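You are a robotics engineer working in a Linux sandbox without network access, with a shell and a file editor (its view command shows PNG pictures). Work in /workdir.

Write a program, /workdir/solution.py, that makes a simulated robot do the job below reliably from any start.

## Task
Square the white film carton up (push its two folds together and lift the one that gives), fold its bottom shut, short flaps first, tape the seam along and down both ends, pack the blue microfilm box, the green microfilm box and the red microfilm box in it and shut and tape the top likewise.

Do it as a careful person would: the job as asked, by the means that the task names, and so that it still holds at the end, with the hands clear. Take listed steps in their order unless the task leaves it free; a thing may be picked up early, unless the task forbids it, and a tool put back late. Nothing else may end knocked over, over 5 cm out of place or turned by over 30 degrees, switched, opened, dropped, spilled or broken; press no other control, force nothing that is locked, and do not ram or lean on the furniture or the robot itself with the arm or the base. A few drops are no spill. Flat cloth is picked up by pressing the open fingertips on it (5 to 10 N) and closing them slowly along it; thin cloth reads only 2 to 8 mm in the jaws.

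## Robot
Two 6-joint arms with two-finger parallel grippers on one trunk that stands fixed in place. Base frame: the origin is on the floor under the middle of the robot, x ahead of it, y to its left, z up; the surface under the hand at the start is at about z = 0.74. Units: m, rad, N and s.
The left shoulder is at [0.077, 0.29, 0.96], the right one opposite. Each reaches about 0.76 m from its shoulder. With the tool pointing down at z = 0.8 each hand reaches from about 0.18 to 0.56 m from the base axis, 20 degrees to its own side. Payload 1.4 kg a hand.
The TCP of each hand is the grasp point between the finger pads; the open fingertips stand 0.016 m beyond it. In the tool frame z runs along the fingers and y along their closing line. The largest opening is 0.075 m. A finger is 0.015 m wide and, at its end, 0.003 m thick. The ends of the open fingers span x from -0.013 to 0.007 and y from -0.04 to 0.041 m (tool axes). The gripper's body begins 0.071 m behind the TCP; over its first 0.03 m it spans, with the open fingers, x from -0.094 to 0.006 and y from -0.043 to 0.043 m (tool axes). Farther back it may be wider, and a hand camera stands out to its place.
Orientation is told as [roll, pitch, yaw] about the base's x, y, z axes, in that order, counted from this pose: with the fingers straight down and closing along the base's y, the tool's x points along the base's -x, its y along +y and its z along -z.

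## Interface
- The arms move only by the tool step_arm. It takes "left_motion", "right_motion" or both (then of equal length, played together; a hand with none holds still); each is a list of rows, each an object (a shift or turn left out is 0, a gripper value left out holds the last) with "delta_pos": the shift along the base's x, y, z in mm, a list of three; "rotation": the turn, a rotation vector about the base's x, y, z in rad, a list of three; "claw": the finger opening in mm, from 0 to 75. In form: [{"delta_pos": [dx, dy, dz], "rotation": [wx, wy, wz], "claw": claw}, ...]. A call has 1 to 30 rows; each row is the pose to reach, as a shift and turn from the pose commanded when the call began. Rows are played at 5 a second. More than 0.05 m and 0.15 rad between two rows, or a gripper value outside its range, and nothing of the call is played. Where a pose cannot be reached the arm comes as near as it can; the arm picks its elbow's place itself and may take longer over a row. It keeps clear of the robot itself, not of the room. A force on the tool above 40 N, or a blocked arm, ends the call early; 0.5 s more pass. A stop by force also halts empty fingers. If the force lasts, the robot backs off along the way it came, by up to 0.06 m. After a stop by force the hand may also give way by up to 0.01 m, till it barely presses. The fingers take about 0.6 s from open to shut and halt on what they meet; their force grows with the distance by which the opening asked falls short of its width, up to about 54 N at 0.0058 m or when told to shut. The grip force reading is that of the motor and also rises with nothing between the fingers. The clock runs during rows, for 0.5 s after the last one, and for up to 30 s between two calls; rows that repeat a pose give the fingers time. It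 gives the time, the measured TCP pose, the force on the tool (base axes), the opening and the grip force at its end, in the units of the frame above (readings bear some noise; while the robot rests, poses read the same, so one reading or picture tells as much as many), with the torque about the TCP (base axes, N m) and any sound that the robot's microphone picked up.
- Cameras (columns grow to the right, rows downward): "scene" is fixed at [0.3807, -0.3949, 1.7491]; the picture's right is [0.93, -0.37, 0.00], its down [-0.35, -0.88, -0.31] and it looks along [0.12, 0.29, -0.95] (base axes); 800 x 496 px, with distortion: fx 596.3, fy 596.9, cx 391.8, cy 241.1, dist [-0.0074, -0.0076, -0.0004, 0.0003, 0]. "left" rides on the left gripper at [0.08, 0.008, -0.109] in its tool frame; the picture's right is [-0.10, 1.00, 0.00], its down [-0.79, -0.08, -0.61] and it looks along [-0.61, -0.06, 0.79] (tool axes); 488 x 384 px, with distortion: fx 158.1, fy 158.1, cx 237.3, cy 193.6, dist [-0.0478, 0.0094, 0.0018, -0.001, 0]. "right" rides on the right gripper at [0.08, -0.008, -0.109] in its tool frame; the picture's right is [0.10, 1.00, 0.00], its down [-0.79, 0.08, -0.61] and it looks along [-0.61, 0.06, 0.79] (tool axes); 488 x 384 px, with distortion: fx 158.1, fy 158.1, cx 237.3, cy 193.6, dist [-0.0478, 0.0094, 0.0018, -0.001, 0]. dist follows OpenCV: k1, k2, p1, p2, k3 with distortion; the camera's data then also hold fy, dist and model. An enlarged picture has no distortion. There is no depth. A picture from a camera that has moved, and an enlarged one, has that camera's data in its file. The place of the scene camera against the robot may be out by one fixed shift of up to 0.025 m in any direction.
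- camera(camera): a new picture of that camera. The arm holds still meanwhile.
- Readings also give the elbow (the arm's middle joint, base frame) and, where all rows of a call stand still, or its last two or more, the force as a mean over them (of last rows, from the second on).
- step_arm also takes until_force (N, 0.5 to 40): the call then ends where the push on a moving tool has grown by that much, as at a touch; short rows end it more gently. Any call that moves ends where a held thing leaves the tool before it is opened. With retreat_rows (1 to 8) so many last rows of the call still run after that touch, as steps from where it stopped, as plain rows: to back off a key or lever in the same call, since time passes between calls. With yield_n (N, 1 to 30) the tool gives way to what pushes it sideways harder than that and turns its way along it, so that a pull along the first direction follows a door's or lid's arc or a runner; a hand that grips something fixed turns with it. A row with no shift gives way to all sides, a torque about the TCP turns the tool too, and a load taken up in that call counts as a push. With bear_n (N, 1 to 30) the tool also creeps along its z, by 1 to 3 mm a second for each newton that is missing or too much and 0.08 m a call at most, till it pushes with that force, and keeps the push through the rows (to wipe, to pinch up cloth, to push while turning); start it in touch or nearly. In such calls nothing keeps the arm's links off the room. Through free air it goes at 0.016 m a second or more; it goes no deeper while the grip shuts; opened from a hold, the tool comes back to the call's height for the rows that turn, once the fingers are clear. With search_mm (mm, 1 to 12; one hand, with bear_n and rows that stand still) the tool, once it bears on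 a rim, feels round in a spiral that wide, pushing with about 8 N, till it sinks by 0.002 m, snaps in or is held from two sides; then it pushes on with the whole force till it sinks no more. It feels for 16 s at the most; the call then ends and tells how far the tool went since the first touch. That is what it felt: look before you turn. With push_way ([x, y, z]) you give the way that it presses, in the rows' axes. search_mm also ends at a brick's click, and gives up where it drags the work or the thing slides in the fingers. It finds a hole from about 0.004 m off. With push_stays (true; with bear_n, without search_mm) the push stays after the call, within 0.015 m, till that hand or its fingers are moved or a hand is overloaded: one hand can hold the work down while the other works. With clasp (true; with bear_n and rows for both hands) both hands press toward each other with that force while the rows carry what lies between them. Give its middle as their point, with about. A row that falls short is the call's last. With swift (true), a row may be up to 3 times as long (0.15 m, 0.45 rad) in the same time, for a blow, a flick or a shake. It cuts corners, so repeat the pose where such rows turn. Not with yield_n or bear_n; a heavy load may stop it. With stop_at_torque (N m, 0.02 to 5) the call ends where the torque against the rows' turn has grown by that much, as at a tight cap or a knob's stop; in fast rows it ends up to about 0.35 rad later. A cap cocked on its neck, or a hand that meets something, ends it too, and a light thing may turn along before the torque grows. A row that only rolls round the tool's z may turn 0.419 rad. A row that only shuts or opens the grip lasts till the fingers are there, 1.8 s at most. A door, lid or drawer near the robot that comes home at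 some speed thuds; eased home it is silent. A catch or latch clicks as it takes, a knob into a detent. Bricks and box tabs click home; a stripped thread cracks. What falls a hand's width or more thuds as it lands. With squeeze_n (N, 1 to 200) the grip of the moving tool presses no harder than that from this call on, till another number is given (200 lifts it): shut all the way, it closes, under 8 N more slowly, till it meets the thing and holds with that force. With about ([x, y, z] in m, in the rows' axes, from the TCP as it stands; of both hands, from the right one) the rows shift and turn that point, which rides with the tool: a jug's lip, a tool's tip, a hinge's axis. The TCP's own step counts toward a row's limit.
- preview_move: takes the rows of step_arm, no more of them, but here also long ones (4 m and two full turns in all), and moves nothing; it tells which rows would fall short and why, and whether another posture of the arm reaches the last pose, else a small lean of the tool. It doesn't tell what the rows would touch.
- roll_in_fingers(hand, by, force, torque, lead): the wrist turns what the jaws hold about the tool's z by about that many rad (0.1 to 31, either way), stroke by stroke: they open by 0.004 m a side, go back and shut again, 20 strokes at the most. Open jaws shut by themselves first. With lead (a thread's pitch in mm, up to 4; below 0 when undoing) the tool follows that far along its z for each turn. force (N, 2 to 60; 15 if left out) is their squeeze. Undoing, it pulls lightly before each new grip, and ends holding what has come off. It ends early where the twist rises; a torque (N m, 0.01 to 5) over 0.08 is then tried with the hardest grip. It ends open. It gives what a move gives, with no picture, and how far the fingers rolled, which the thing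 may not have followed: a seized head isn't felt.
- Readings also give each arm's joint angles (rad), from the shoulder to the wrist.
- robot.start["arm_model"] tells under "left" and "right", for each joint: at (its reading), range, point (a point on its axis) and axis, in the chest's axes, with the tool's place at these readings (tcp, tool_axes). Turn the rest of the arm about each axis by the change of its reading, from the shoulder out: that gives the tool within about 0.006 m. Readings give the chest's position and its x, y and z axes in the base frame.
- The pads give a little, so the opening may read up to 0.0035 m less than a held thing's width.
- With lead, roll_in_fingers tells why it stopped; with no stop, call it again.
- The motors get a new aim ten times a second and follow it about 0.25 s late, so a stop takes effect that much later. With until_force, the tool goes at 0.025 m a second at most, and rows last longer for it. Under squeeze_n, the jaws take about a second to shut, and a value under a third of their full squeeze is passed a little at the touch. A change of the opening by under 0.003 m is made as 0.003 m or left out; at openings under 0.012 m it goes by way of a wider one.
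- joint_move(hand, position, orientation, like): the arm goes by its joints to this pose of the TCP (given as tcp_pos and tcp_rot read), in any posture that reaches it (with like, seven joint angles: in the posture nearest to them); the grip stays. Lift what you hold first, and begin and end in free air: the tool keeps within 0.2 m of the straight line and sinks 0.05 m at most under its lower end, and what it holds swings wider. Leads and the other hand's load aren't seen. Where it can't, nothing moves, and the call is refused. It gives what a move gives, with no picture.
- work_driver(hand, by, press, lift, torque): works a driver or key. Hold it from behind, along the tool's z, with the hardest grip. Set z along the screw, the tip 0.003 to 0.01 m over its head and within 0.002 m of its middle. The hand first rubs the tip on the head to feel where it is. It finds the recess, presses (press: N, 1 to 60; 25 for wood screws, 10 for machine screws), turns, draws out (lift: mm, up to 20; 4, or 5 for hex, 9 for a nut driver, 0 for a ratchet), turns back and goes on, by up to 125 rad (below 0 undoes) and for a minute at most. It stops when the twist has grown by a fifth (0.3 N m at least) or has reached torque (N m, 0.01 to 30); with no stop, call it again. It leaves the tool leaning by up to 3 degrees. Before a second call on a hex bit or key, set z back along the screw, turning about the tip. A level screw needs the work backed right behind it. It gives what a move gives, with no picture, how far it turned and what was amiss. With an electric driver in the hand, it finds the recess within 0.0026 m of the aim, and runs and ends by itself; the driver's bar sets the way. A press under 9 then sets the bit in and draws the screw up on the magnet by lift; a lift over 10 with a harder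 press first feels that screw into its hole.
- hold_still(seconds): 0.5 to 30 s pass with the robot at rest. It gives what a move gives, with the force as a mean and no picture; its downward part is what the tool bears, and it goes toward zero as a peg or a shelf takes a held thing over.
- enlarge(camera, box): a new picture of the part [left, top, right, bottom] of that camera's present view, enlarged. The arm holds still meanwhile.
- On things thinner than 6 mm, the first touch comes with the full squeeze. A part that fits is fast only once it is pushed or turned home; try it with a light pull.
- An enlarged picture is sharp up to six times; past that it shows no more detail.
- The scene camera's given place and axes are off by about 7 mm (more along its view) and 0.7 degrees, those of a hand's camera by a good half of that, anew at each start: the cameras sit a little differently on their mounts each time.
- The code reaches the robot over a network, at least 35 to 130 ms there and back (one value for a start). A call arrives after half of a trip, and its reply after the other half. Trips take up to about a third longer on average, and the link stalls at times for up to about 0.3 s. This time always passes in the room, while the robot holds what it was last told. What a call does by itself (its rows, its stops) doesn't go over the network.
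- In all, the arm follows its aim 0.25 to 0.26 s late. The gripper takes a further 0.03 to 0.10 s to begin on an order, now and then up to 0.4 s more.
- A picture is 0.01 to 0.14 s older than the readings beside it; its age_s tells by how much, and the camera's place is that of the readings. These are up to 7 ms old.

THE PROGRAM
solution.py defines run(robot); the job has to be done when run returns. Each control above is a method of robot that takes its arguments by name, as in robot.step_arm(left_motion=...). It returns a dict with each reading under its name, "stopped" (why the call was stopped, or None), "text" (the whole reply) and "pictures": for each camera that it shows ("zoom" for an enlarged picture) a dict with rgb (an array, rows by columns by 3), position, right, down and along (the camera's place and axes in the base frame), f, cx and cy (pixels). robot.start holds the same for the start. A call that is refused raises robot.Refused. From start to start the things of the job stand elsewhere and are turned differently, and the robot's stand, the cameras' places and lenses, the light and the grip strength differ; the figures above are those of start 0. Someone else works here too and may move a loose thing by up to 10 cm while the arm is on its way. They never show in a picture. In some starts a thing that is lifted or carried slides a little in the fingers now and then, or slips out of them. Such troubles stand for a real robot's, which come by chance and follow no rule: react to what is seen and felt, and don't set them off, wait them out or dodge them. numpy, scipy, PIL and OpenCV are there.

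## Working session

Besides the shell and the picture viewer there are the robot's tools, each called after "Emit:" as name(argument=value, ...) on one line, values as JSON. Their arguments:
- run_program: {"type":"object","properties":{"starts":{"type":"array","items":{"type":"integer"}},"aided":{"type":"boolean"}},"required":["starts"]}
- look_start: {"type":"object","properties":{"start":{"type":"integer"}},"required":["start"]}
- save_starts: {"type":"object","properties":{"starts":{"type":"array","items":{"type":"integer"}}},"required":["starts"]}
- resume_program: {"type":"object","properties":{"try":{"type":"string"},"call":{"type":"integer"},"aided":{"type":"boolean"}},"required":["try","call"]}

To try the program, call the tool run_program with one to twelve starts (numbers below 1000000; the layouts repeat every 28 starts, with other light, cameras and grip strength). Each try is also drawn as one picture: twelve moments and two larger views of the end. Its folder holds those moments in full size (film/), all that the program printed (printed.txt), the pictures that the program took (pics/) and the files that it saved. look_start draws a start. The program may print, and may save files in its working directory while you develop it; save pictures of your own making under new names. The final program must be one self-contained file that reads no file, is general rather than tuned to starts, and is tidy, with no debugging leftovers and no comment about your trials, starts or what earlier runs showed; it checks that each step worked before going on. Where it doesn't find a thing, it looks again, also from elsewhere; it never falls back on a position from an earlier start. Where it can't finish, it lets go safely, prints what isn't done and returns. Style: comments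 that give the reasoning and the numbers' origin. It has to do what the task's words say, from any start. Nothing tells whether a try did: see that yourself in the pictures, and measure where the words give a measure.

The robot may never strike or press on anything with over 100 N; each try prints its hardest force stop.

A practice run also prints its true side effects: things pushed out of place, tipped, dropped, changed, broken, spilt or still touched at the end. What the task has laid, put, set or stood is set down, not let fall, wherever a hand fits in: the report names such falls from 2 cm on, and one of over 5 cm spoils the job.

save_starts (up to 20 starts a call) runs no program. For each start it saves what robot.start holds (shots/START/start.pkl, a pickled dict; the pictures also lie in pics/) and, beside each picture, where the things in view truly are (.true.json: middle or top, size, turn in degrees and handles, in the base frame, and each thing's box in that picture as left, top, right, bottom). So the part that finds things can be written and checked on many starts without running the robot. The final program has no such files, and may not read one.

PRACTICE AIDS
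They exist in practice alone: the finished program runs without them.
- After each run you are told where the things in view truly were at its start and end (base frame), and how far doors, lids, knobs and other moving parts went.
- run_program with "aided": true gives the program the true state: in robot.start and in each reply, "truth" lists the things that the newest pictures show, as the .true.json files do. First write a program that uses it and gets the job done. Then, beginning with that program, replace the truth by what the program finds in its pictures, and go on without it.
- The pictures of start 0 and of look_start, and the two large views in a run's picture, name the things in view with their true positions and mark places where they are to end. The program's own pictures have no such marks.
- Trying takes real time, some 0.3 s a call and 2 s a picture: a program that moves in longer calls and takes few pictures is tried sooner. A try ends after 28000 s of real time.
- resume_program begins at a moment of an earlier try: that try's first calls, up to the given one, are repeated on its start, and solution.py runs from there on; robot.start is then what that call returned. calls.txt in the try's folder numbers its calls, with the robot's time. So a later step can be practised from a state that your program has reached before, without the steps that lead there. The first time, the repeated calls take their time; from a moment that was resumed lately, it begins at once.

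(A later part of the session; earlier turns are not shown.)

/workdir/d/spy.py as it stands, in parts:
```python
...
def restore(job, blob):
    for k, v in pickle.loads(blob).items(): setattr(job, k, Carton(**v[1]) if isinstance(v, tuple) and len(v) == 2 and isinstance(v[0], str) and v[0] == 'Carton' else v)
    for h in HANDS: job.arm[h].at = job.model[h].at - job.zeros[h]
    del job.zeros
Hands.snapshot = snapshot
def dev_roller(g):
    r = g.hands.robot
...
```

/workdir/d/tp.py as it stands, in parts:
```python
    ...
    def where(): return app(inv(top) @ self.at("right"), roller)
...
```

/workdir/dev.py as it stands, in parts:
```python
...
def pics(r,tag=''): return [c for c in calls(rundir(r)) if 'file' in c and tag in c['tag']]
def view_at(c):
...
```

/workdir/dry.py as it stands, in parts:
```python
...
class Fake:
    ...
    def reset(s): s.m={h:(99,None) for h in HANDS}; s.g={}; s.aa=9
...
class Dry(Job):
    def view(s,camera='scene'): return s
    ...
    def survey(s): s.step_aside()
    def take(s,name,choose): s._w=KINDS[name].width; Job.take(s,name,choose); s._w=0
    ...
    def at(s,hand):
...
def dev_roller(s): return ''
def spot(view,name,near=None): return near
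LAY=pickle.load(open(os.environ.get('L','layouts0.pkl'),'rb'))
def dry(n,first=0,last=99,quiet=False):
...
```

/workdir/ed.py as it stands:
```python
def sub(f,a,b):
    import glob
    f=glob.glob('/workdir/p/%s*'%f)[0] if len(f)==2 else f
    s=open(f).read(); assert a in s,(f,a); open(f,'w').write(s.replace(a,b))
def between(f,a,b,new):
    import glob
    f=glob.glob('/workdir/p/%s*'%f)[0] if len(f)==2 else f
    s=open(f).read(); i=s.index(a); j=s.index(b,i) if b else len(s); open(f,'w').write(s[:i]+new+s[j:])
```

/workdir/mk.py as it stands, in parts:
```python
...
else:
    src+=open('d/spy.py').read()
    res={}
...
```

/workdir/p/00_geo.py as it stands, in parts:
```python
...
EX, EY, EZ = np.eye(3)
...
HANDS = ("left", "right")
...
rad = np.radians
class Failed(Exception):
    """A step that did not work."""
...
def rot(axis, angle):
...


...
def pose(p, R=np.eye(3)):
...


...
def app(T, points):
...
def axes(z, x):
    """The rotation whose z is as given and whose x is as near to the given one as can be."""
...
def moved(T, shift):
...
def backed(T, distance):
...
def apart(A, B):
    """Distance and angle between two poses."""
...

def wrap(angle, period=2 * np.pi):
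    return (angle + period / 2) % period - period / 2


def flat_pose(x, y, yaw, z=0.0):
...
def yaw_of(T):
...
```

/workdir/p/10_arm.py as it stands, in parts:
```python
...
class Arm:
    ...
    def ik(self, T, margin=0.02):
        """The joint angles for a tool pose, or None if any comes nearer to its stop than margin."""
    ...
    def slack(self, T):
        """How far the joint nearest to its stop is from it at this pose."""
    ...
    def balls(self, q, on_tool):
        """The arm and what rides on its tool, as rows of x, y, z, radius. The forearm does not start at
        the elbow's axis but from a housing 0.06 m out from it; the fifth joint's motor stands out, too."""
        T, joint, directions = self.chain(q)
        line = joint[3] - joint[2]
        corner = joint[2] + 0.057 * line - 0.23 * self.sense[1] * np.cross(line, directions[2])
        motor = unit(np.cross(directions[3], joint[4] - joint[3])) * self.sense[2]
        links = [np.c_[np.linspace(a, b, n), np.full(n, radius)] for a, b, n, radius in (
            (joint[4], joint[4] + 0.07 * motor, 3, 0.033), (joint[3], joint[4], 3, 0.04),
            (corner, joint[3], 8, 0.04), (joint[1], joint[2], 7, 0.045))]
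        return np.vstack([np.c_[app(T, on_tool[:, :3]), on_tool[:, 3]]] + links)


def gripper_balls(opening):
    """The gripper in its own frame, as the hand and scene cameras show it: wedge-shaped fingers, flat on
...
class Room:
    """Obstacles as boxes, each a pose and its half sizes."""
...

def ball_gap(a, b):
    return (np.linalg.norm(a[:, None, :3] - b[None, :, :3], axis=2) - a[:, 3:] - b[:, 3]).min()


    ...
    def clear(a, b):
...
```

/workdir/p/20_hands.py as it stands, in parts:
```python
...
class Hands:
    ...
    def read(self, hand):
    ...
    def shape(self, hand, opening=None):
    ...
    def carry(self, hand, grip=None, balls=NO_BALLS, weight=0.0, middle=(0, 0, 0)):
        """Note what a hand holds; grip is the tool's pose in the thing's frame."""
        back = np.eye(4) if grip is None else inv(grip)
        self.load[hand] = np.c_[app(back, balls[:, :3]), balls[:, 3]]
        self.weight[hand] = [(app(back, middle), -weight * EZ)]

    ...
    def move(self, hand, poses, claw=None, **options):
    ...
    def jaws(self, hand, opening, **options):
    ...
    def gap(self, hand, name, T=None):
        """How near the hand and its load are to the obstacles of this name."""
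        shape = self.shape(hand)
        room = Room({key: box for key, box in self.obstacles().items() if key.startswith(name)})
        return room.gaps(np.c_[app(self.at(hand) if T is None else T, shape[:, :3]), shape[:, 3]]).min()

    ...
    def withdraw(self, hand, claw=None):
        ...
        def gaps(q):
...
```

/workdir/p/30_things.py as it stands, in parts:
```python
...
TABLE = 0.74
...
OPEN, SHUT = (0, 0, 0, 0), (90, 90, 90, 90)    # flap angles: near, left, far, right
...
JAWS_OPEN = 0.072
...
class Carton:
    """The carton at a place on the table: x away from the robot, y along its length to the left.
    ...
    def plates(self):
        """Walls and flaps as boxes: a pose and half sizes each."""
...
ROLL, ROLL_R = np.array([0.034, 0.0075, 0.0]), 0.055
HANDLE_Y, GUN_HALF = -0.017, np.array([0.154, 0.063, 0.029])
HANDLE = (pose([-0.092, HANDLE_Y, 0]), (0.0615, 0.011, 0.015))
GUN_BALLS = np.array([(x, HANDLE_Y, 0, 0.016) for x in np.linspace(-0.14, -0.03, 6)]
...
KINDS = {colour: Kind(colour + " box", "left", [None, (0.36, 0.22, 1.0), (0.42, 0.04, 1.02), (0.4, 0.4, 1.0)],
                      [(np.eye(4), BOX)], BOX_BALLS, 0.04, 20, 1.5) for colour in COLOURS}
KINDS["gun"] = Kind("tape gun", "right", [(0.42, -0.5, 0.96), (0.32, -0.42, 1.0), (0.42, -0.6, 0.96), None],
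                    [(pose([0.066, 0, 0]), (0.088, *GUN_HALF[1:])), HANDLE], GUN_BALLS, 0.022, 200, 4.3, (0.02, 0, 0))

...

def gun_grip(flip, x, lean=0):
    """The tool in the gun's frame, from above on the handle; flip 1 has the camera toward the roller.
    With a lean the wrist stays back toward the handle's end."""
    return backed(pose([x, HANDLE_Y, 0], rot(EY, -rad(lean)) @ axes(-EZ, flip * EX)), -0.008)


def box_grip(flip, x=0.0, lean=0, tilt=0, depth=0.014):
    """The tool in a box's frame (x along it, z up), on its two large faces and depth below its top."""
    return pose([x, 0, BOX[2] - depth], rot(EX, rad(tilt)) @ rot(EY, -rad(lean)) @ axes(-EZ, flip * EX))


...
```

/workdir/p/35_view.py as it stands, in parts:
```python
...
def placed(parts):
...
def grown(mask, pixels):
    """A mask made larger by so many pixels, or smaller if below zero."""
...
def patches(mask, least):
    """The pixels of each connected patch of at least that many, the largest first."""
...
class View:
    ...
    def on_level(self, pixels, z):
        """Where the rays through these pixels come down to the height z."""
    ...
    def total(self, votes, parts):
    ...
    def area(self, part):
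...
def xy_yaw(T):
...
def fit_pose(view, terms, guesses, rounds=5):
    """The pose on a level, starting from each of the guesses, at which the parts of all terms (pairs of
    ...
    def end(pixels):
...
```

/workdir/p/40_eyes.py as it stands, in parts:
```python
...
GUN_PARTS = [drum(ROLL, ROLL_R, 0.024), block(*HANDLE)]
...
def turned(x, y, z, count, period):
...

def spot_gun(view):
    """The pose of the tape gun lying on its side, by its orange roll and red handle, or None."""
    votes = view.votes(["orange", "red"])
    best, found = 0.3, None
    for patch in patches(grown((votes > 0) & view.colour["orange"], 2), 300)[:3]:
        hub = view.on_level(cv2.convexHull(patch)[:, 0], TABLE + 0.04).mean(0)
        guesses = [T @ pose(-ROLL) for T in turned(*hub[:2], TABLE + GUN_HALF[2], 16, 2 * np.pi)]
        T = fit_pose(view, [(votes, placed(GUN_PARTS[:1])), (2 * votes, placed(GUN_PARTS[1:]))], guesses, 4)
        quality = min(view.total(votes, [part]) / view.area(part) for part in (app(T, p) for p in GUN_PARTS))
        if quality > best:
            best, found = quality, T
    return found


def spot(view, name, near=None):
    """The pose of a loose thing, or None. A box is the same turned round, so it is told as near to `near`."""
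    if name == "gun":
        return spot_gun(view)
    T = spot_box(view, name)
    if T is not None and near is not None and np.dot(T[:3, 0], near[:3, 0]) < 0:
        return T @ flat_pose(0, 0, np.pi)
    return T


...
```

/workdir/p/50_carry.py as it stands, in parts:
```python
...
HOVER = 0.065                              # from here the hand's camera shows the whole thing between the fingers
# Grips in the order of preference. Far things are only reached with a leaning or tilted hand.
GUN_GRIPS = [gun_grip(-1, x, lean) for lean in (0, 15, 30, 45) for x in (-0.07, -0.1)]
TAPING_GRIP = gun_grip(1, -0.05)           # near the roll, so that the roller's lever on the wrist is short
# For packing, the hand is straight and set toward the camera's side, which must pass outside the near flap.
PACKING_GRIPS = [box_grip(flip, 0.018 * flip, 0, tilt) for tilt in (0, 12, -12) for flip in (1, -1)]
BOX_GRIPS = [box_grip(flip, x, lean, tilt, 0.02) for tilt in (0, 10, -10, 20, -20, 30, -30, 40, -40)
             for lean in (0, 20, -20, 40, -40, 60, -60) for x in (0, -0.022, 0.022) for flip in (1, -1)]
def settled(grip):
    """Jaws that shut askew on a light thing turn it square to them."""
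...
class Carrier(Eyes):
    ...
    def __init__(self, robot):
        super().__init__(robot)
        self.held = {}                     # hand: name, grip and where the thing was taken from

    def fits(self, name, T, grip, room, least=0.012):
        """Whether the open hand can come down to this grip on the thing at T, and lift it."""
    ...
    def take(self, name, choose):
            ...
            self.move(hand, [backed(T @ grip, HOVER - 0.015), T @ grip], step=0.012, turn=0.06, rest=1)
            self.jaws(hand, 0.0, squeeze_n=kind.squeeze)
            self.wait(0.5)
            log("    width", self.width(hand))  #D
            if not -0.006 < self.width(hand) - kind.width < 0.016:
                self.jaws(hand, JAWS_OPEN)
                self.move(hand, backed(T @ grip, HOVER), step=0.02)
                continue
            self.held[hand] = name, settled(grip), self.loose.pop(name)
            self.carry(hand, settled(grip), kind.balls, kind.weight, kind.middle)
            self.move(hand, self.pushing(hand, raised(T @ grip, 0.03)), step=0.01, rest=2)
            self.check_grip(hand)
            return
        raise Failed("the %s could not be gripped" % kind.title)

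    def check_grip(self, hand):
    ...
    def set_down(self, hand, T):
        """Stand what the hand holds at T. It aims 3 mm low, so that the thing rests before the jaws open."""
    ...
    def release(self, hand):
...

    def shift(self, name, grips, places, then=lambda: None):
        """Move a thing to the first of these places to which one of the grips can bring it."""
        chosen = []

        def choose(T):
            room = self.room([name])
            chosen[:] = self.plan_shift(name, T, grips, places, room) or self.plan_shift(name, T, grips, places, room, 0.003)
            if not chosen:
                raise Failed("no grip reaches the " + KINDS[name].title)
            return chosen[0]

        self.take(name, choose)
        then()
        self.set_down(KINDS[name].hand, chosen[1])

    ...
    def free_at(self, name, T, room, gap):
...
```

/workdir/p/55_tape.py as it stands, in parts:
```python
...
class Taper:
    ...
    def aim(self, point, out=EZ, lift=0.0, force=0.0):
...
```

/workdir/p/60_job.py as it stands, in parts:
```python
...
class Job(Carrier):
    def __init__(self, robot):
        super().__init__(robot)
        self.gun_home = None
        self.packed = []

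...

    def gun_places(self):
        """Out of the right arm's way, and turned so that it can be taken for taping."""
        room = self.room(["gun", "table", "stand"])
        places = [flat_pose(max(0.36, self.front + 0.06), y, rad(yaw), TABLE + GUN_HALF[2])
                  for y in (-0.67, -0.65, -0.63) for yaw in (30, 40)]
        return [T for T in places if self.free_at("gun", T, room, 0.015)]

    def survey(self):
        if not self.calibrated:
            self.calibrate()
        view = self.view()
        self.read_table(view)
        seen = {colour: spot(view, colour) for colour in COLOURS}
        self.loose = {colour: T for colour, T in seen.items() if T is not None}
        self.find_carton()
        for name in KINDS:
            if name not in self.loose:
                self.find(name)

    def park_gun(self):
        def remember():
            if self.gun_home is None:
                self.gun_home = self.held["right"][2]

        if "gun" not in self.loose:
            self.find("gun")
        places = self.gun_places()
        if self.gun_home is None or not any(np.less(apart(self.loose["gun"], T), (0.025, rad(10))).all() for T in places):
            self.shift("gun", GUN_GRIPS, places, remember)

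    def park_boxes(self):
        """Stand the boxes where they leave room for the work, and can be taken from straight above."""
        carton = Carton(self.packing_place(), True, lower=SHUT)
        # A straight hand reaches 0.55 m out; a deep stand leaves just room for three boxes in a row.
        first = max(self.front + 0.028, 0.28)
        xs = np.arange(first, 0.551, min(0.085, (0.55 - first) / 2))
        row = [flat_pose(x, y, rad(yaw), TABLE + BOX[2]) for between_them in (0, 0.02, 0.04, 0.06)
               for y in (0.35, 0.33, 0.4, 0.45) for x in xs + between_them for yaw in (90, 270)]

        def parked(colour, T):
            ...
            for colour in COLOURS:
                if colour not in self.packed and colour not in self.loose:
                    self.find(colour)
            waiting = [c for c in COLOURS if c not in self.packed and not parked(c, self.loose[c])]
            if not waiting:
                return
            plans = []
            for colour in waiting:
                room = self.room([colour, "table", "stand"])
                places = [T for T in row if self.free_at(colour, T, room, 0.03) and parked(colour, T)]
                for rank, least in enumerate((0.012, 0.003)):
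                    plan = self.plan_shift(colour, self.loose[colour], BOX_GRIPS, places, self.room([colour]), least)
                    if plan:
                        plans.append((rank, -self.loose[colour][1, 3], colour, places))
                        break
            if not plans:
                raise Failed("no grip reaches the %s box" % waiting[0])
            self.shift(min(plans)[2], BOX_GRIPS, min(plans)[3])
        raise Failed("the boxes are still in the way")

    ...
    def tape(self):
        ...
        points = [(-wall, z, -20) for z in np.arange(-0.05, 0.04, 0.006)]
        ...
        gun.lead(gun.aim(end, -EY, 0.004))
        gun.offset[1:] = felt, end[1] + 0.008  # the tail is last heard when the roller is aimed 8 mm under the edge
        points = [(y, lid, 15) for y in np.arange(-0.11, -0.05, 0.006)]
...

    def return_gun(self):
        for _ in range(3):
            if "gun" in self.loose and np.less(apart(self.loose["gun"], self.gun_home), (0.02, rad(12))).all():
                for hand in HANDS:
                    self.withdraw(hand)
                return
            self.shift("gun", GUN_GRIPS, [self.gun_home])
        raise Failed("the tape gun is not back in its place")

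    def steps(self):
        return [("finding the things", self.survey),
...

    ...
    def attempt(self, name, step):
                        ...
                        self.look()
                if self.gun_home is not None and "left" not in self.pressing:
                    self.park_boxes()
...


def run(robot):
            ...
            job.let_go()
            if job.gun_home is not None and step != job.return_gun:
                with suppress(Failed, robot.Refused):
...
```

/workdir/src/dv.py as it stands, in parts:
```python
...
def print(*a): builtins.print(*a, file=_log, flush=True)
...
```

View /workdir/v/a.jpg

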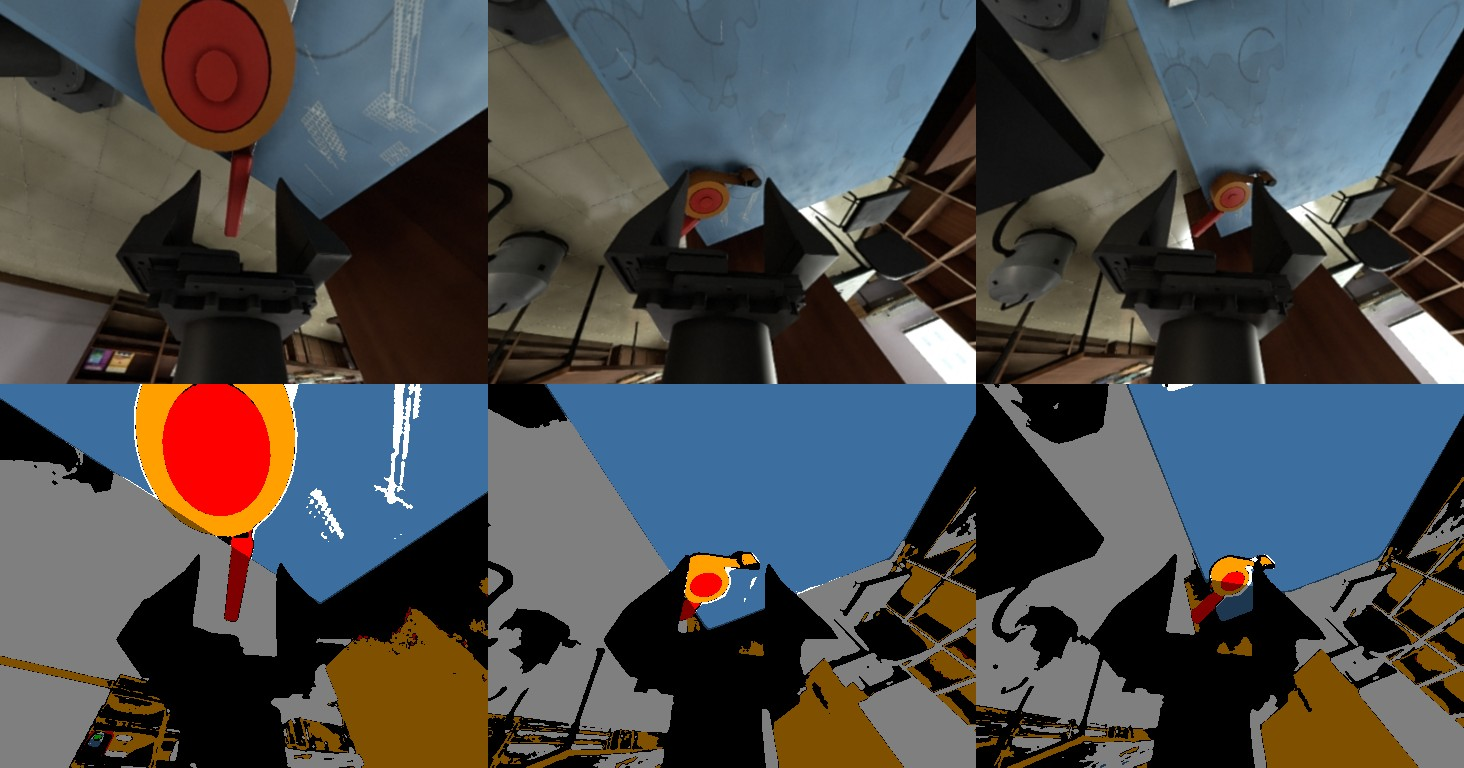

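```bash
cd /workdir && cat > /tmp/e.py <<'EOF'
import sys; sys.path.insert(0,'/workdir')
from ed import *
sub('60','''gun.offset[1:] = felt, end[1] + 0.008  # the tail is last heard when the roller is aimed 8 mm under the edge''',
 '''# The tail is last heard 8 mm under the edge; if it was later, the gun has slid down in the fingers.
        gun.offset[1:] = felt, max(end[1] + 0.008, 0)''')
between('40','def spot_gun(view):','def spot(view, name','''def spot_gun(view):
    """The pose of the tape gun lying on either side, or None. Its orange roll is off the line of its red
    handle, which tells the side. The handle may stick out over the table's edge."""
    colour, votes = view.colour, view.votes(["orange", "red"])
    handle = np.where(view.open, votes, colour["red"].astype(np.float32) - colour["white"])
    best, found = 0.3, None
    for patch in patches(grown((votes > 0) & colour["orange"], 2), 300)[:3]:
        hub = view.on_level(cv2.convexHull(patch)[:, 0], TABLE + 0.04).mean(0)
        for side, weight in ((np.eye(4), 1.0), (UPSIDE_DOWN, 0.85)):
            roll, grip = (app(side, part) for part in GUN_PARTS)
            guesses = [T @ pose(-app(side, ROLL)) for T in turned(*hub[:2], TABLE + GUN_HALF[2], 16, 2 * np.pi)]
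            T = fit_pose(view, [(votes, placed([roll])), (2 * handle, placed([grip]))], guesses, 4)
            shares = [view.total(v, [app(T, part)]) / view.area(app(T, part)) for v, part in ((votes, roll), (handle, grip))]
            log("      side", side[2, 2], np.round(shares, 2), xy_yaw(T))  #D
            if min(shares) > 0.3 and weight * np.prod(shares) ** 0.5 > best:
                best, found = weight * np.prod(shares) ** 0.5, T @ side
    return found


''')
sub('30','''HANDLE = (pose(''','''UPSIDE_DOWN = pose(np.zeros(3), np.diag([1.0, -1.0, -1.0]))
HANDLE = (pose(''')
EOF
python3 /tmp/e.py; cat > /tmp/a.py <<'EOF'
exec(open('/workdir/dev.py').read())
LOG=[]
def log(*a): LOG.append(a)
for r in ('088_start114','088_start102','088_start105','088_start101'):
    seen=set()
    for c in pics(r):
        cam=c['file'].split('_')[-1][:-4]
        if cam=='left' or c['tag']=='finding the things' and c['t']<100: continue
        t=[x for x in c['reply']['truth'] if 'gun' in x['name']]
        B=pickle.loads(c['belief'])
        if not t or 'right' in B['held']: continue
        t=t[0]; key=(cam,tuple(np.round(t['centre'],2)),tuple(np.round(c['reply']['right_tcp_pos'],1)))
        if key in seen or cam=='scene' and sum(k[:2]==key[:2] for k in seen)>1: continue
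        seen.add(key)
        try: b,p,v=view_at(c)
        except Failed: continue
        LOG.clear(); t0=time.time(); T=spot_gun(v)
        print(r[-3:],cam,'%.0f'%c['t'],np.array(t['centre']),t['yaw'],t['tilt'],'->',None if T is None else ((1e3*(T[:2,3]-t['centre'][:2])).round(),round(np.degrees(wrap(yaw_of(T)-rad(t['yaw'])))),T[2,2]),[l[2].tolist() for l in LOG],'%.1fs'%(time.time()-t0))
EOF
OMP_NUM_THREADS=1 python3 /tmp/a.py
```

```text
114 scene 102 [ 0.596 -0.623  0.769] -17.0 0 -> (array([19.,  2.]), 0, np.float64(1.0)) [[0.74, 0.91], [0.71, 0.53], [0.04, 0.32], [0.04, 0.34], [0.04, 0.32], [0.04, 0.34]] 0.8s
114 right 102 [ 0.596 -0.623  0.769] -17.0 0 -> (array([12., -1.]), 2, np.float64(1.0)) [[0.44, 0.86], [0.44, 0.7]] 0.3s
114 right 131 [ 0.596 -0.623  0.769] -17.0 0 -> (array([8., 4.]), 0, np.float64(1.0)) [[0.61, 0.84], [0.6, 0.59]] 0.3s
114 right 135 [ 0.596 -0.623  0.769] -17.0 0 -> (array([14.,  1.]), -2, np.float64(1.0)) [[0.84, 0.95], [0.9, 0.74], [0.67, 1.0], [0.8, 0.99]] 0.6s
114 right 151 [ 0.346 -0.682  0.769] 29.0 0 -> (array([ 4., 18.]), 5, np.float64(1.0)) [[0.73, 0.88], [0.79, 0.62]] 0.5s
114 scene 225 [ 0.346 -0.682  0.769] 29.0 0 -> None [[0.0, 0.76], [0.51, 0.0], [0.04, 0.32], [0.04, 0.34], [0.04, 0.32], [0.04, 0.34]] 0.7s
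114 scene 236 [ 0.346 -0.682  0.769] 29.0 0 -> None [[0.0, 0.75], [0.51, 0.0], [0.04, 0.31], [0.04, 0.35], [0.04, 0.31], [0.04, 0.35]] 0.8s
114 right 551 [ 0.346 -0.682  0.769] 29.0 0 -> (array([8., 4.]), 1, np.float64(1.0)) [[0.87, 0.53], [0.84, 0.58]] 0.3s
114 right 553 [ 0.346 -0.682  0.769] 29.0 0 -> (array([3., 8.]), 2, np.float64(1.0)) [[0.63, 0.99], [0.64, 0.93]] 0.3s
114 right 556 [ 0.346 -0.682  0.769] 29.0 0 -> None [[0.9, 0.06], [0.9, 0.13]] 0.3s
102 scene 110 [ 0.474 -0.601  0.769] 10.0 0 -> None [[0.16, 0.03], [-0.03, 0.45], [0.03, 0.28], [0.03, 0.29]] 0.5s
102 right 110 [ 0.474 -0.601  0.769] 10.0 0 -> None [[0.41, 0.25], [-0.01, 0.71]] 0.3s
102 scene 125 [ 0.474 -0.601  0.769] 10.0 0 -> (array([ 1., 22.]), 0, np.float64(1.0)) [[0.89, 0.94], [0.89, 0.6], [0.03, 0.28], [0.03, 0.29]] 0.5s
102 right 141 [ 0.474 -0.601  0.769] 10.0 0 -> (array([-6., -5.]), 0, np.float64(1.0)) [[0.74, 0.83], [0.74, 0.61]] 0.2s
102 right 147 [ 0.474 -0.601  0.769] 10.0 0 -> (array([-17.,  -3.]), 2, np.float64(1.0)) [[0.81, 0.97], [0.76, 0.62]] 0.3s
102 right 160 [ 0.375 -0.662  0.769] 31.0 0 -> (array([-18.,  -1.]), 1, np.float64(1.0)) [[0.81, 0.96], [0.76, 0.64], [0.81, 0.98], [0.75, 0.63]] 0.5s
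102 scene 238 [ 0.375 -0.662  0.769] 31.0 0 -> None [[0.9, 0.16], [0.88, 0.15], [0.09, 0.12], [0.03, 0.29]] 0.5s
102 scene 248 [ 0.375 -0.662  0.769] 31.0 0 -> (array([-13.,  -6.]), -2, np.float64(1.0)) [[0.63, 1.01], [0.6, 0.74], [0.03, 0.28], [0.03, 0.3]] 0.5s
102 right 1074 [ 0.467 -0.58   0.769] 35.0 0 -> None [] 0.0s
102 right 1077 [ 0.467 -0.58   0.769] 35.0 0 -> (array([-12.,  -7.]), 0, np.float64(1.0)) [[0.84, 0.9], [0.82, 0.47]] 0.3s
102 scene 1081 [ 0.467 -0.58   0.769] 35.0 0 -> None [[0.9, 0.19], [0.88, 0.19], [0.1, 0.1], [0.03, 0.28]] 0.5s
102 right 1085 [ 0.467 -0.58   0.769] 35.0 0 -> (array([-20.,  -3.]), 2, np.float64(1.0)) [[0.78, 0.94], [0.39, 0.82], [0.0, 1.01], [0.01, 0.88]] 0.6s
102 right 1098 [ 0.374 -0.661  0.769] 31.0 0 -> (array([-19.,  -3.]), 1, np.float64(1.0)) [[0.78, 0.92], [0.74, 0.64], [0.2, 0.42], [0.21, 0.37], [0.81, 0.98], [0.71, 0.59]] 0.8s
102 right 1106 [ 0.374 -0.661  0.769] 31.0 0 -> (array([-8., -4.]), 3, np.float64(1.0)) [[0.9, 0.69], [0.9, 0.78]] 0.3s
102 scene 1154 [ 0.534 -0.534  0.769] 120.0 0 -> (array([-17.,  -5.]), -1, np.float64(1.0)) [[0.84, 0.93], [0.77, 0.34], [0.09, 0.12], [0.03, 0.29]] 0.5s
102 right 1158 [ 0.534 -0.534  0.769] 120.0 0 -> (array([-18.,  -4.]), 1, np.float64(0.9999999999999999)) [[0.82, 0.85], [0.82, 0.17], [0.82, 0.85], [0.8, 0.22]] 0.5s
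102 scene 1158 [ 0.534 -0.534  0.769] 120.0 0 -> (array([-17.,  -5.]), -1, np.float64(1.0)) [[0.81, 0.93], [0.7, 0.43], [0.09, 0.12], [0.03, 0.29]] 0.4s
102 right 1164 [ 0.534 -0.534  0.769] 120.0 0 -> (array([-21.,  -0.]), 0, np.float64(1.0)) [[0.8, 0.92], [0.84, 0.74]] 0.2s
105 scene 106 [ 0.396 -0.611  0.769] 21.0 0 -> (array([-21.,  18.]), 1, np.float64(1.0)) [[0.88, 0.95], [0.86, 0.46], [0.12, 0.17], [0.04, 0.36], [0.05, 0.34], [0.05, 0.36]] 0.6s
105 right 106 [ 0.396 -0.611  0.769] 21.0 0 -> (array([ 4., -1.]), 2, np.float64(1.0)) [[0.98, 0.97], [0.96, 0.74], [0.06, 0.36], [0.05, 0.38], [0.06, 0.35], [0.05, 0.38]] 0.9s
105 scene 123 [ 0.396 -0.611  0.769] 21.0 0 -> (array([-21.,  19.]), 2, np.float64(1.0)) [[0.88, 0.95], [0.85, 0.46], [0.12, 0.17], [0.04, 0.36], [0.05, 0.35], [0.05, 0.36]] 0.6s
105 right 123 [ 0.396 -0.611  0.769] 21.0 0 -> None [] 0.0s
105 right 137 [ 0.396 -0.611  0.769] 21.0 0 -> None [[0.38, 0.0], [0.38, 0.0], [0.05, 0.37], [0.07, 0.33], [0.38, 0.0], [0.39, 0.0]] 0.8s
105 right 160 [ 0.396 -0.611  0.769] 21.0 0 -> (array([-5.,  1.]), 0, np.float64(1.0)) [[0.9, 0.36], [0.92, 0.27], [0.04, 0.0], [0.04, 0.0]] 0.5s
105 right 166 [ 0.396 -0.611  0.769] 21.0 0 -> (array([-9.,  3.]), 2, np.float64(1.0)) [[0.88, 1.0], [0.7, 0.78]] 0.2s
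105 right 180 [ 0.368 -0.666  0.769] 29.0 0 -> (array([-10.,   6.]), 2, np.float64(1.0)) [[0.84, 0.98], [0.86, 0.69]] 0.3s
105 scene 259 [ 0.368 -0.666  0.769] 29.0 0 -> (array([-2.,  2.]), 0, np.float64(1.0)) [[0.89, 0.91], [0.88, 0.49], [0.12, 0.17], [0.04, 0.37], [0.04, 0.35], [0.04, 0.37]] 0.7s
105 scene 282 [ 0.368 -0.666  0.769] 29.0 0 -> (array([-2.,  3.]), -1, np.float64(1.0)) [[0.9, 0.38], [0.89, 0.29], [0.12, 0.18], [0.04, 0.37], [0.05, 0.36], [0.04, 0.37]] 0.7s
105 right 570 [ 0.389 -0.669  0.769] 38.0 0 -> (array([-5.,  2.]), 0, np.float64(1.0)) [[0.95, 0.97], [0.94, 0.71], [0.03, 0.0], [0.03, 0.0]] 0.5s
105 right 573 [ 0.389 -0.669  0.769] 38.0 0 -> (array([-6.,  1.]), 1, np.float64(1.0)) [[0.79, 1.02], [0.75, 0.09]] 0.4s
105 right 705 [ 0.392 -0.664  0.769] 39.0 0 -> (array([-7., -0.]), 1, np.float64(1.0)) [[0.71, 1.01], [0.73, 0.01]] 0.3s
105 scene 713 [ 0.392 -0.664  0.769] 39.0 0 -> (array([ 97., 542.]), 42, np.float64(1.0)) [[0.52, 1.11], [0.53, 1.1], [0.47, 0.97], [0.44, 0.5], [0.12, 0.18], [0.05, 0.37]] 0.8s
105 right 858 [ 0.397 -0.658  0.769] 40.0 0 -> (array([-7., -2.]), 0, np.float64(1.0)) [[0.67, 1.02], [0.67, 0.0]] 0.2s
105 scene 867 [ 0.397 -0.658  0.769] 40.0 0 -> (array([ 95., 528.]), 41, np.float64(1.0)) [[0.53, 1.09], [0.52, 1.09], [0.38, 0.96], [0.35, 0.51], [0.12, 0.18], [0.04, 0.37]] 0.8s
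105 right 872 [ 0.397 -0.658  0.769] 40.0 0 -> (array([-3., -5.]), -3, np.float64(1.0)) [[0.83, 1.0], [0.85, 0.68]] 0.2s
101 scene 106 [ 0.478 -0.42   0.769] -2.0 0 -> (array([ 16., -13.]), 1, np.float64(1.0)) [[0.92, 0.98], [0.9, 0.55], [0.09, 0.15], [0.03, 0.3]] 0.4s
101 right 106 [ 0.478 -0.42   0.769] -2.0 0 -> (array([ 2., 13.]), 9, np.float64(1.0)) [[0.54, 0.77], [0.61, 0.73]] 0.3s
101 scene 111 [ 0.478 -0.42   0.769] -2.0 0 -> (array([ 16., -12.]), 1, np.float64(1.0)) [[0.52, 0.98], [0.49, 0.54], [0.11, 0.15], [0.03, 0.33]] 0.5s
101 right 111 [ 0.478 -0.42   0.769] -2.0 0 -> None [[0.36, 0.2], [0.36, 0.21]] 0.3s
101 right 116 [ 0.478 -0.42   0.769] -2.0 0 -> (array([-2., 19.]), 1, np.float64(1.0)) [[0.3, 0.46], [0.31, 0.39], [0.01, 0.34], [0.05, 0.32]] 0.5s
101 right 138 [ 0.478 -0.42   0.769] -2.0 0 -> (array([12., -1.]), 2, np.float64(1.0)) [[0.73, 0.96], [0.76, 0.3]] 0.2s
101 right 142 [ 0.478 -0.42   0.769] -2.0 0 -> (array([10.,  2.]), 2, np.float64(1.0)) [[0.84, 0.95], [0.67, 0.67]] 0.2s
101 right 157 [ 0.351 -0.67   0.769] 29.0 0 -> (array([11., -5.]), -2, np.float64(1.0)) [[0.79, 0.89], [0.78, 0.59]] 0.2s
101 scene 217 [ 0.351 -0.67   0.769] 29.0 0 -> None [[0.85, 0.06], [0.85, -0.1], [0.1, 0.15], [0.02, 0.29]] 0.4s
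101 scene 248 [ 0.351 -0.67   0.769] 29.0 0 -> None [[0.87, -0.05], [0.87, -0.02], [0.1, 0.15], [0.03, 0.32]] 0.4s
```

```bash
cd /workdir && cat > fl.py <<'EOF'
exec(open('dev.py').read())
arm=A['right']; GBo=gripper_balls(0.022)
L=0.28
def path(l0,l1,l2,l3):
    up=[(0,h,np.interp(h,[0,0.29],[l0,l1])) for h in np.linspace(0,0.29,5)]+[(0,0.29,l2)]
    down=[(0.7*L*(math.sin(a)-math.sin(rad(25))),L*math.cos(a)-0.029*(1-math.sin(a)),np.interp(a,rad([25,90]),[l2,l3])) for a in rad(np.linspace(25,90,5))]
    return up+down
def poses(x,y,yaw,flip,P):
    F=flat_pose(x,y,rad(yaw),TABLE+0.029)
    return [F@pose([s,0,h],rot(EY,-rad(l))@axes(-EZ,flip*EX)) for s,h,l in P]
front=0.38
res=[]
room=Room({**Carton(flat_pose(max(0.43,front+0.1),-0.16,0.05,TABLE),True,upper=SHUT).plates(),"shoulders": (pose([0, 0, 0.8]), (0.145, 0.7, 0.045))})
for x in (0.5,0.53,0.56,0.59):
  for y in (-0.46,-0.5,-0.54,-0.58):
    for yaw in (135,150,165,180):
      for flip in (1,-1):
        for ls in itertools.product((0,-10,-20),(-30,-40),(-35,),(0,-15)):
              ls=(ls[0],ls[1],ls[1]+ls[2],ls[3]); P=poses(x,y,yaw,flip,path(*ls)); s=9
              for T in P+[backed(P[0],0.065),backed(P[-1],0.065)]:
                s=min(s,arm.slack(T))
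                if s<0.1: break
              else: res.append((round(s,2),x,y,yaw,flip,*ls,round(min(room.gaps(arm.balls(arm.ik(T),GBo)).min() for T in P),3)))
print(len(res)); [print('  ',[float(v) for v in r]) for r in sorted(res)[::-1][:14]]
print(np.array(path(0,-30,-65,0)))
EOF
OMP_NUM_THREADS=1 python3 fl.py
```

```text
188
   [0.66, 0.5, -0.46, 165.0, 1.0, -20.0, -40.0, -75.0, -15.0, 0.07]
   [0.64, 0.5, -0.46, 150.0, 1.0, -20.0, -40.0, -75.0, -15.0, 0.061]
   [0.63, 0.5, -0.46, 165.0, 1.0, -10.0, -40.0, -75.0, 0.0, 0.07]
   [0.63, 0.5, -0.46, 165.0, 1.0, -10.0, -40.0, -75.0, -15.0, 0.07]
   [0.63, 0.5, -0.46, 165.0, 1.0, -20.0, -40.0, -75.0, 0.0, 0.07]
   [0.63, 0.5, -0.46, 150.0, 1.0, -20.0, -40.0, -75.0, 0.0, 0.069]
   [0.63, 0.5, -0.5, 150.0, 1.0, -20.0, -40.0, -75.0, -15.0, 0.07]
   [0.62, 0.5, -0.46, 150.0, 1.0, -10.0, -40.0, -75.0, 0.0, 0.069]
   [0.62, 0.5, -0.46, 150.0, 1.0, -10.0, -40.0, -75.0, -15.0, 0.061]
   [0.62, 0.5, -0.5, 165.0, 1.0, -20.0, -40.0, -75.0, -15.0, 0.07]
   [0.61, 0.53, -0.46, 165.0, 1.0, -20.0, -40.0, -75.0, -15.0, 0.07]
   [0.6, 0.5, -0.46, 180.0, 1.0, -10.0, -40.0, -75.0, 0.0, 0.07]
   [0.6, 0.5, -0.46, 180.0, 1.0, -10.0, -40.0, -75.0, -15.0, 0.07]
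   [0.6, 0.5, -0.46, 180.0, 1.0, -20.0, -40.0, -75.0, 0.0, 0.07]
[[  0.      0.      0.   ]
 [  0.      0.072  -7.5  ]
 [  0.      0.145 -15.   ]
 [  0.      0.217 -22.5  ]
 [  0.      0.29  -30.   ]
 [  0.      0.29  -65.   ]
 [  0.      0.237 -65.   ]
 [  0.046   0.201 -48.75 ]
 [  0.082   0.146 -32.5  ]
 [  0.105   0.077 -16.25 ]
 [  0.113   0.      0.   ]]
```

```bash
cd /workdir && cat > /tmp/e.py <<'EOF'
import sys; sys.path.insert(0,'/workdir')
from ed import *
between('30','def gun_grip(','def box_grip(','''def gun_grip(flip, x, lean=0, tilt=0):
    """The tool in the gun's frame, from above on the handle; flip 1 has the camera toward the roller.
    With a lean the wrist stays back toward the handle's end. A tilt turns it about the handle."""
    return backed(pose([x, HANDLE_Y, 0], rot(EX, rad(tilt)) @ rot(EY, -rad(lean)) @ axes(-EZ, flip * EX)), -0.008)


''')
sub('30','''HANDLE = (pose(''','''HEAD = (pose([0.066, 0, 0]), (0.088, *GUN_HALF[1:]))
HANDLE = (pose(''')
sub('30','''[(pose([0.066, 0, 0]), (0.088, *GUN_HALF[1:])), HANDLE]''','''[HEAD, HANDLE]''')
sub('30','''[(0.42, -0.5, 0.96), (0.32, -0.42, 1.0), (0.42, -0.6, 0.96), None]''','''[None, (0.42, -0.5, 0.96), (0.4, -0.62, 0.96), (0.32, -0.42, 1.0), (0.25, -0.66, 1.0)]''')
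sub('50','''GUN_GRIPS = [gun_grip(-1, x, lean) for lean in (0, 15, 30, 45) for x in (-0.07, -0.1)]
''','''GUN_GRIPS = [gun_grip(flip, x, lean, side + tilt) for x in (-0.07, -0.055, -0.1, -0.125) for tilt in (0, 15, -15, 30, -30)
             for lean in (0, 15, -15, 30, -30, 45) for flip in (-1, 1) for side in (0, 180)]
GUN_GRIPS = [grip for grip in GUN_GRIPS if Room({"head": HEAD}).gaps(moved_balls(grip, gripper_balls(JAWS_OPEN)))[0] > 0.003]
''')
sub('10','''def ball_gap(a, b):''','''def moved_balls(T, balls):
    return np.c_[app(T, balls[:, :3]), balls[:, 3]]


def ball_gap(a, b):''')
sub('10','''np.c_[app(T, on_tool[:, :3]), on_tool[:, 3]]''','''moved_balls(T, on_tool)''')
sub('20','''np.c_[app(back, balls[:, :3]), balls[:, 3]]''','''moved_balls(back, balls)''')
sub('20','''        shape = self.shape(hand)
        room = Room({key: box''','''        room = Room({key: box''')
sub('20','''np.c_[app(self.at(hand) if T is None else T, shape[:, :3]), shape[:, 3]]''','''moved_balls(self.at(hand) if T is None else T, self.shape(hand))''')
sub('00','''def wrap(angle''','''def close_to(A, B, distance, degrees):
    return np.less(apart(A, B), (distance, rad(degrees))).all()


def wrap(angle''')
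sub('50','''        self.held = {}                     # hand: name, grip and where the thing was taken from
''','''        self.held = {}                     # hand: name, grip and where the thing was taken from
        self.home = {}                     # where each thing was first taken from
''')
sub('50','''            self.held[hand] = name, settled(grip), self.loose.pop(name)
''','''            self.held[hand] = name, settled(grip), self.loose.pop(name)
            self.home.setdefault(name, T)
''')
between('50','    def shift(self','','''    def shift(self, name, grips, places, stops=()):
        """Move a thing to the first of the places to which a grip can bring it, else to the first such stop."""
        chosen = []

        def choose(T):
            chosen[:] = (self.plan_shift(name, T, grips, [places], 0.012)
                         or self.plan_shift(name, T, grips, [places] + [[stop] for stop in stops], 0.003))
            if not chosen:
                raise Failed("no grip reaches the " + KINDS[name].title)
            return chosen[0]

        self.take(name, choose)
        self.set_down(KINDS[name].hand, chosen[1])

    def plan_shift(self, name, T, grips, choices, least):
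        """A grip, and a place from the first of these lists that has one within that grip's reach."""
        room = self.room([name])
        grips = [grip for grip in grips if self.fits(name, T, grip, room, least)]
        return next(((grip, place) for places in choices for grip in grips for place in places
                     if self.fits(name, place, settled(grip), room, least)), ())

    def free(self, name, places, gap):
        """Those of the places at which the thing keeps this gap to all others."""
        room = self.room([name, "table", "stand"])
        return [T for T in places if room.gaps(moved_balls(T, KINDS[name].balls)).min() > gap]

    def bring_gun(self, places):
        """Lay the gun at one of these places. After a fall it may lie any way round, and the wrist can't
        turn it right round at once; then it is laid down in between."""
        turning = flat_pose(max(0.52, self.front + 0.21), -0.52, rad(155), TABLE + GUN_HALF[2])
        for _ in range(7):
            if "gun" not in self.loose:
                self.find("gun")
            T = self.loose["gun"]
            side = UPSIDE_DOWN if T[2, 2] < 0 else np.eye(4)
            goals = [turning @ side @ pose([-TURNING_GRIP, -HANDLE_Y, 0])] if T[2, 2] < 0 else places
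            if not any(close_to(T, goal, 0.022, 10) for goal in goals):
                stops = [flat_pose(0.46, -0.53, yaw_of(goals[0]) + rad(turn), T[2, 3]) @ side
                         for turn in (0, 40, -40, 80, -80, 120, -120, 160, -160)]
                self.shift("gun", GUN_GRIPS, goals, [S for S in self.free("gun", stops, 0.015) if not close_to(S, T, 0.03, 20)])
            elif goals is places:
                return
            else:
                self.turn_gun_over()
        raise Failed("the tape gun does not stay where it is laid")

    def turn_gun_over(self):
        """Raise the handle till the gun hangs from it, swing the roller past the vertical, and lay the gun
        down on its other side. All the while it pivots between the pads."""
        tilt = 180 * (self.loose["gun"][2, 2] < 0)
        self.take("gun", lambda T: gun_grip(1, TURNING_GRIP, -15, tilt))
        _, grip, T = self.held["right"]
        plane = flat_pose(*app(T, (TURNING_GRIP, HANDLE_Y, 0))[:2], yaw_of(T), T[2, 3])
        length = GUN_HALF[0] - TURNING_GRIP

        def tool(along, up, lean):
            return backed(plane @ pose([along, 0, up], rot(EY, -rad(lean)) @ axes(-EZ, EX)), -0.008)

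        self.carry("right")
        # Held with 15 N it hangs within 10 degrees of the vertical; the full grip bears it 35 degrees out.
        self.move("right", tool(0, length, -40), 0.0, step=0.012, rest=3, squeeze_n=15)
        self.view(); self.view("right")  #D
        self.jaws("right", 0.0, squeeze_n=200)
        self.move("right", tool(0, length, -75), turn=0.05, rest=2)
        self.view(); self.view("right")  #D
        self.check_grip("right")
        self.move("right", [tool(0.8 * length * (math.sin(a) - math.sin(rad(25))),
                                 length * math.cos(a) - GUN_HALF[2] * (1 - math.sin(a)), np.interp(a, rad([25, 90]), [-75, -15]))
                            for a in rad(np.linspace(25, 90, 8))], step=0.01, turn=0.05, rest=2)
        self.release("right")
        self.jaws("right", JAWS_OPEN)
        self.move("right", backed(self.aim["right"], HOVER), step=0.02)
        self.find("gun")
''')
sub('50','''# For packing, the hand''','''TURNING_GRIP = -0.125                      # so near the handle's end that this swings through between the fingers
# For packing, the hand''')
# job
sub('60','''        self.gun_home = None
''','')
between('60','    def gun_places(self):','    def survey(self):','')
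between('60','    def park_gun(self):','    def park_boxes(self):','''    def park_gun(self):
        """Lay the gun out of the right arm's way, and turned so that it can be taken for taping."""
        self.bring_gun(self.free("gun", [flat_pose(max(0.36, self.front + 0.06), y, rad(yaw), TABLE + GUN_HALF[2])
                                         for y in (-0.67, -0.65, -0.63) for yaw in (30, 40)], 0.015))

''')
sub('60','''                room = self.room([colour, "table", "stand"])
                places = [T for T in row if self.free_at(colour, T, room, 0.03) and parked(colour, T)]
''','''                places = [T for T in self.free(colour, row, 0.03) if parked(colour, T)]
''')
sub('60','''                    plan = self.plan_shift(colour, self.loose[colour], BOX_GRIPS, places, self.room([colour]), least)
                    if plan:
''','''                    if self.plan_shift(colour, self.loose[colour], BOX_GRIPS, [places], least):
''')
between('60','    def return_gun(self):','    def steps(self):','''    def return_gun(self):
        if "gun" in self.home:
            self.bring_gun([self.home["gun"]])
        for hand in HANDS:
            self.withdraw(hand)

''')
sub('60','''if self.gun_home is not None and "left" not in self.pressing:''','''if step not in (self.survey, self.park_gun, self.return_gun) and "left" not in self.pressing:''')
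sub('60','''if job.gun_home is not None and step != job.return_gun:''','''if step != job.return_gun:''')
sub('40','''def spot_gun(view):''','''def spot_gun(view, near=None):''')
sub('40','''        for side, weight in ((np.eye(4), 1.0), (UPSIDE_DOWN, 0.85)):
''','''        for side, weight in ((np.eye(4), 1.0), (UPSIDE_DOWN, 0.85)):
            if near is not None and near[2, 2] * side[2, 2] < 0:
                continue
''')
sub('40','return spot_gun(view)','return spot_gun(view, near)')
sub('d/spy.py','''    del job.zeros
''','''    del job.zeros
    if getattr(job, 'gun_home', None) is not None: job.home['gun'] = job.gun_home
''')
sub('dry.py','def spot(view,name,near=None): return near','def spot(view,name,near=None): return near')
EOF
python3 /tmp/e.py; cat > /tmp/a.py <<'EOF'
import sys; sys.argv=['x']; __name__='x'
exec(open('/workdir/dry.py').read())
print(len(GUN_GRIPS))
for E in ('0.2','0.38'):
    os.environ['E']=E
    j=dry(6,9,5); r=j.robot; j.pressing.add('left')
    def find(name): j.loose['gun']=flat_pose(0.45,-0.48,rad(-25),TABLE+0.029); print('find')
    j.find=find
    old=j.set_down
    def sd(h,T): old(h,T); print('   set',xy_yaw(T)*[1,1,57.3],T[2,2])
    j.set_down=sd
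    j.loose['gun']=flat_pose(0.5,-0.5,rad(-60),TABLE+0.029)@UPSIDE_DOWN
    j.check_grip=lambda h:None
    r.reset(); t=time.time(); j.park_gun(); print(E,r.m,{k:round(v*1e3) for k,v in r.g.items() if v<0.03},time.time()-t)
EOF
OMP_NUM_THREADS=1 python3 /tmp/a.py
```

```text
334
   set [   0.46    -0.53  -125.009] -1.0
   set [  0.414  -0.452 155.011] -1.0
find
   set [ 0.36  -0.67  30.002] 1.0
0.2 {'left': (99, None), 'right': (7, 4)} {'r:carton': 14} 2.987096071243286
   set [   0.46    -0.53  -125.009] -1.0
   set [  0.484  -0.452 155.011] -1.0Traceback (most recent call last):
  File "/tmp/a.py", line 14, in <module>
    r.reset(); t=time.time(); j.park_gun(); print(E,r.m,{k:round(v*1e3) for k,v in r.g.items() if v<0.03},time.time()-t)
                              ~~~~~~~~~~^^
  File "/workdir/p/60_job.py", line 42, in park_gun
    self.bring_gun(self.free("gun", [flat_pose(max(0.36, self.front + 0.06), y, rad(yaw), TABLE + GUN_HALF[2])
    ~~~~~~~~~~~~~~^^^^^^^^^^^^^^^^^^^^^^^^^^^^^^^^^^^^^^^^^^^^^^^^^^^^^^^^^^^^^^^^^^^^^^^^^^^^^^^^^^^^^^^^^^^^
                                     for y in (-0.67, -0.65, -0.63) for yaw in (30, 40)], 0.015))
                                     ^^^^^^^^^^^^^^^^^^^^^^^^^^^^^^^^^^^^^^^^^^^^^^^^^^^^^^^^^^^^
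  File "/workdir/p/50_carry.py", line 142, in bring_gun
    self.turn_gun_over()
    ~~~~~~~~~~~~~~~~~~^^
  File "/workdir/p/50_carry.py", line 149, in turn_gun_over
    self.take("gun", lambda T: gun_grip(1, TURNING_GRIP, -15, tilt))
    ~~~~~~~~~^^^^^^^^^^^^^^^^^^^^^^^^^^^^^^^^^^^^^^^^^^^^^^^^^^^^^^^
  File "<string>", line 43, in take
  File "/workdir/p/50_carry.py", line 46, in take
    self.travel(hand, backed(before @ grip, HOVER), JAWS_OPEN, margin=0.02)
    ~~~~~~~~~~~^^^^^^^^^^^^^^^^^^^^^^^^^^^^^^^^^^^^^^^^^^^^^^^^^^^^^^^^^^^^
  File "/workdir/p/20_hands.py", line 186, in travel
    goal = self.pushing(hand, goal)
  File "<string>", line 47, in pushing
  File "/workdir/p/20_hands.py", line 74, in pushing
    return self.arm[hand].against(T, self.weight[hand] + [(at, -np.asarray(force, float))])
           ~~~~~~~~~~~~~~~~~~~~~~^^^^^^^^^^^^^^^^^^^^^^^^^^^^^^^^^^^^^^^^^^^^^^^^^^^^^^^^^^
  File "/workdir/p/10_arm.py", line 81, in against
    raise Failed("a pose is out of reach")
x.Failed: a pose is out of reach
```

```bash
cd /workdir && cat > fl.py <<'EOF'
exec(open('dev.py').read())
arm=A['right']; GBo=gripper_balls(0.022)
L=0.279
def path(l0,l1,l2,l3):
    up=[(0,h,np.interp(h,[0,L],[l0,l1])) for h in np.linspace(0,L,5)]+[(0,L,l2)]
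    down=[(0.8*L*(math.sin(a)-math.sin(rad(25))),L*math.cos(a)-0.029*(1-math.sin(a)),np.interp(a,rad([25,90]),[l2,l3])) for a in rad(np.linspace(25,90,5))]
    return up+down
def poses(x,y,yaw,flip,P):
    F=flat_pose(x,y,rad(yaw),TABLE+0.029)
    return [backed(F@pose([s,0,h],rot(EY,-rad(l))@axes(-EZ,flip*EX)),-0.008) for s,h,l in P]
res=[]
for x in (0.53,0.55,0.57,0.59):
  for y in (-0.46,-0.48,-0.5,-0.52,-0.54,-0.56):
    for yaw in (135,145,155,165,175):
        F=flat_pose(x,y,rad(yaw),0); e=app(F,[[L,0.05,0],[L,-0.05,0]])
        if e[:,1].max()>-0.315: continue
        for l0 in (-15,-20,-25):
              P=poses(x,y,yaw,1,path(l0,-40,-75,-15))
              s=min(arm.slack(moved(T,[dx,0,0])) for T in P+[backed(P[0],0.065),backed(P[-1],0.065)] for dx in (0,0.02))
              if s>0.1: res.append((round(e[:,0].mean(),3),round(s,2),x,y,yaw,l0))
for r in sorted(res)[::-1][:14]: print([float(v) for v in r])
EOF
OMP_NUM_THREADS=1 python3 fl.py
```

```text
[0.301, 0.52, 0.53, -0.52, 145.0, -15.0]
[0.301, 0.52, 0.53, -0.52, 145.0, -20.0]
[0.301, 0.52, 0.53, -0.52, 145.0, -25.0]
[0.301, 0.48, 0.53, -0.54, 145.0, -15.0]
[0.301, 0.48, 0.53, -0.54, 145.0, -20.0]
[0.301, 0.48, 0.53, -0.54, 145.0, -25.0]
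[0.301, 0.43, 0.57, -0.46, 165.0, -20.0]
[0.301, 0.43, 0.57, -0.46, 165.0, -25.0]
[0.301, 0.4, 0.53, -0.56, 145.0, -20.0]
[0.301, 0.4, 0.53, -0.56, 145.0, -25.0]
[0.297, 0.52, 0.55, -0.48, 155.0, -15.0]
[0.297, 0.52, 0.55, -0.48, 155.0, -20.0]
[0.297, 0.52, 0.55, -0.48, 155.0, -25.0]
[0.297, 0.48, 0.55, -0.5, 155.0, -20.0]
```

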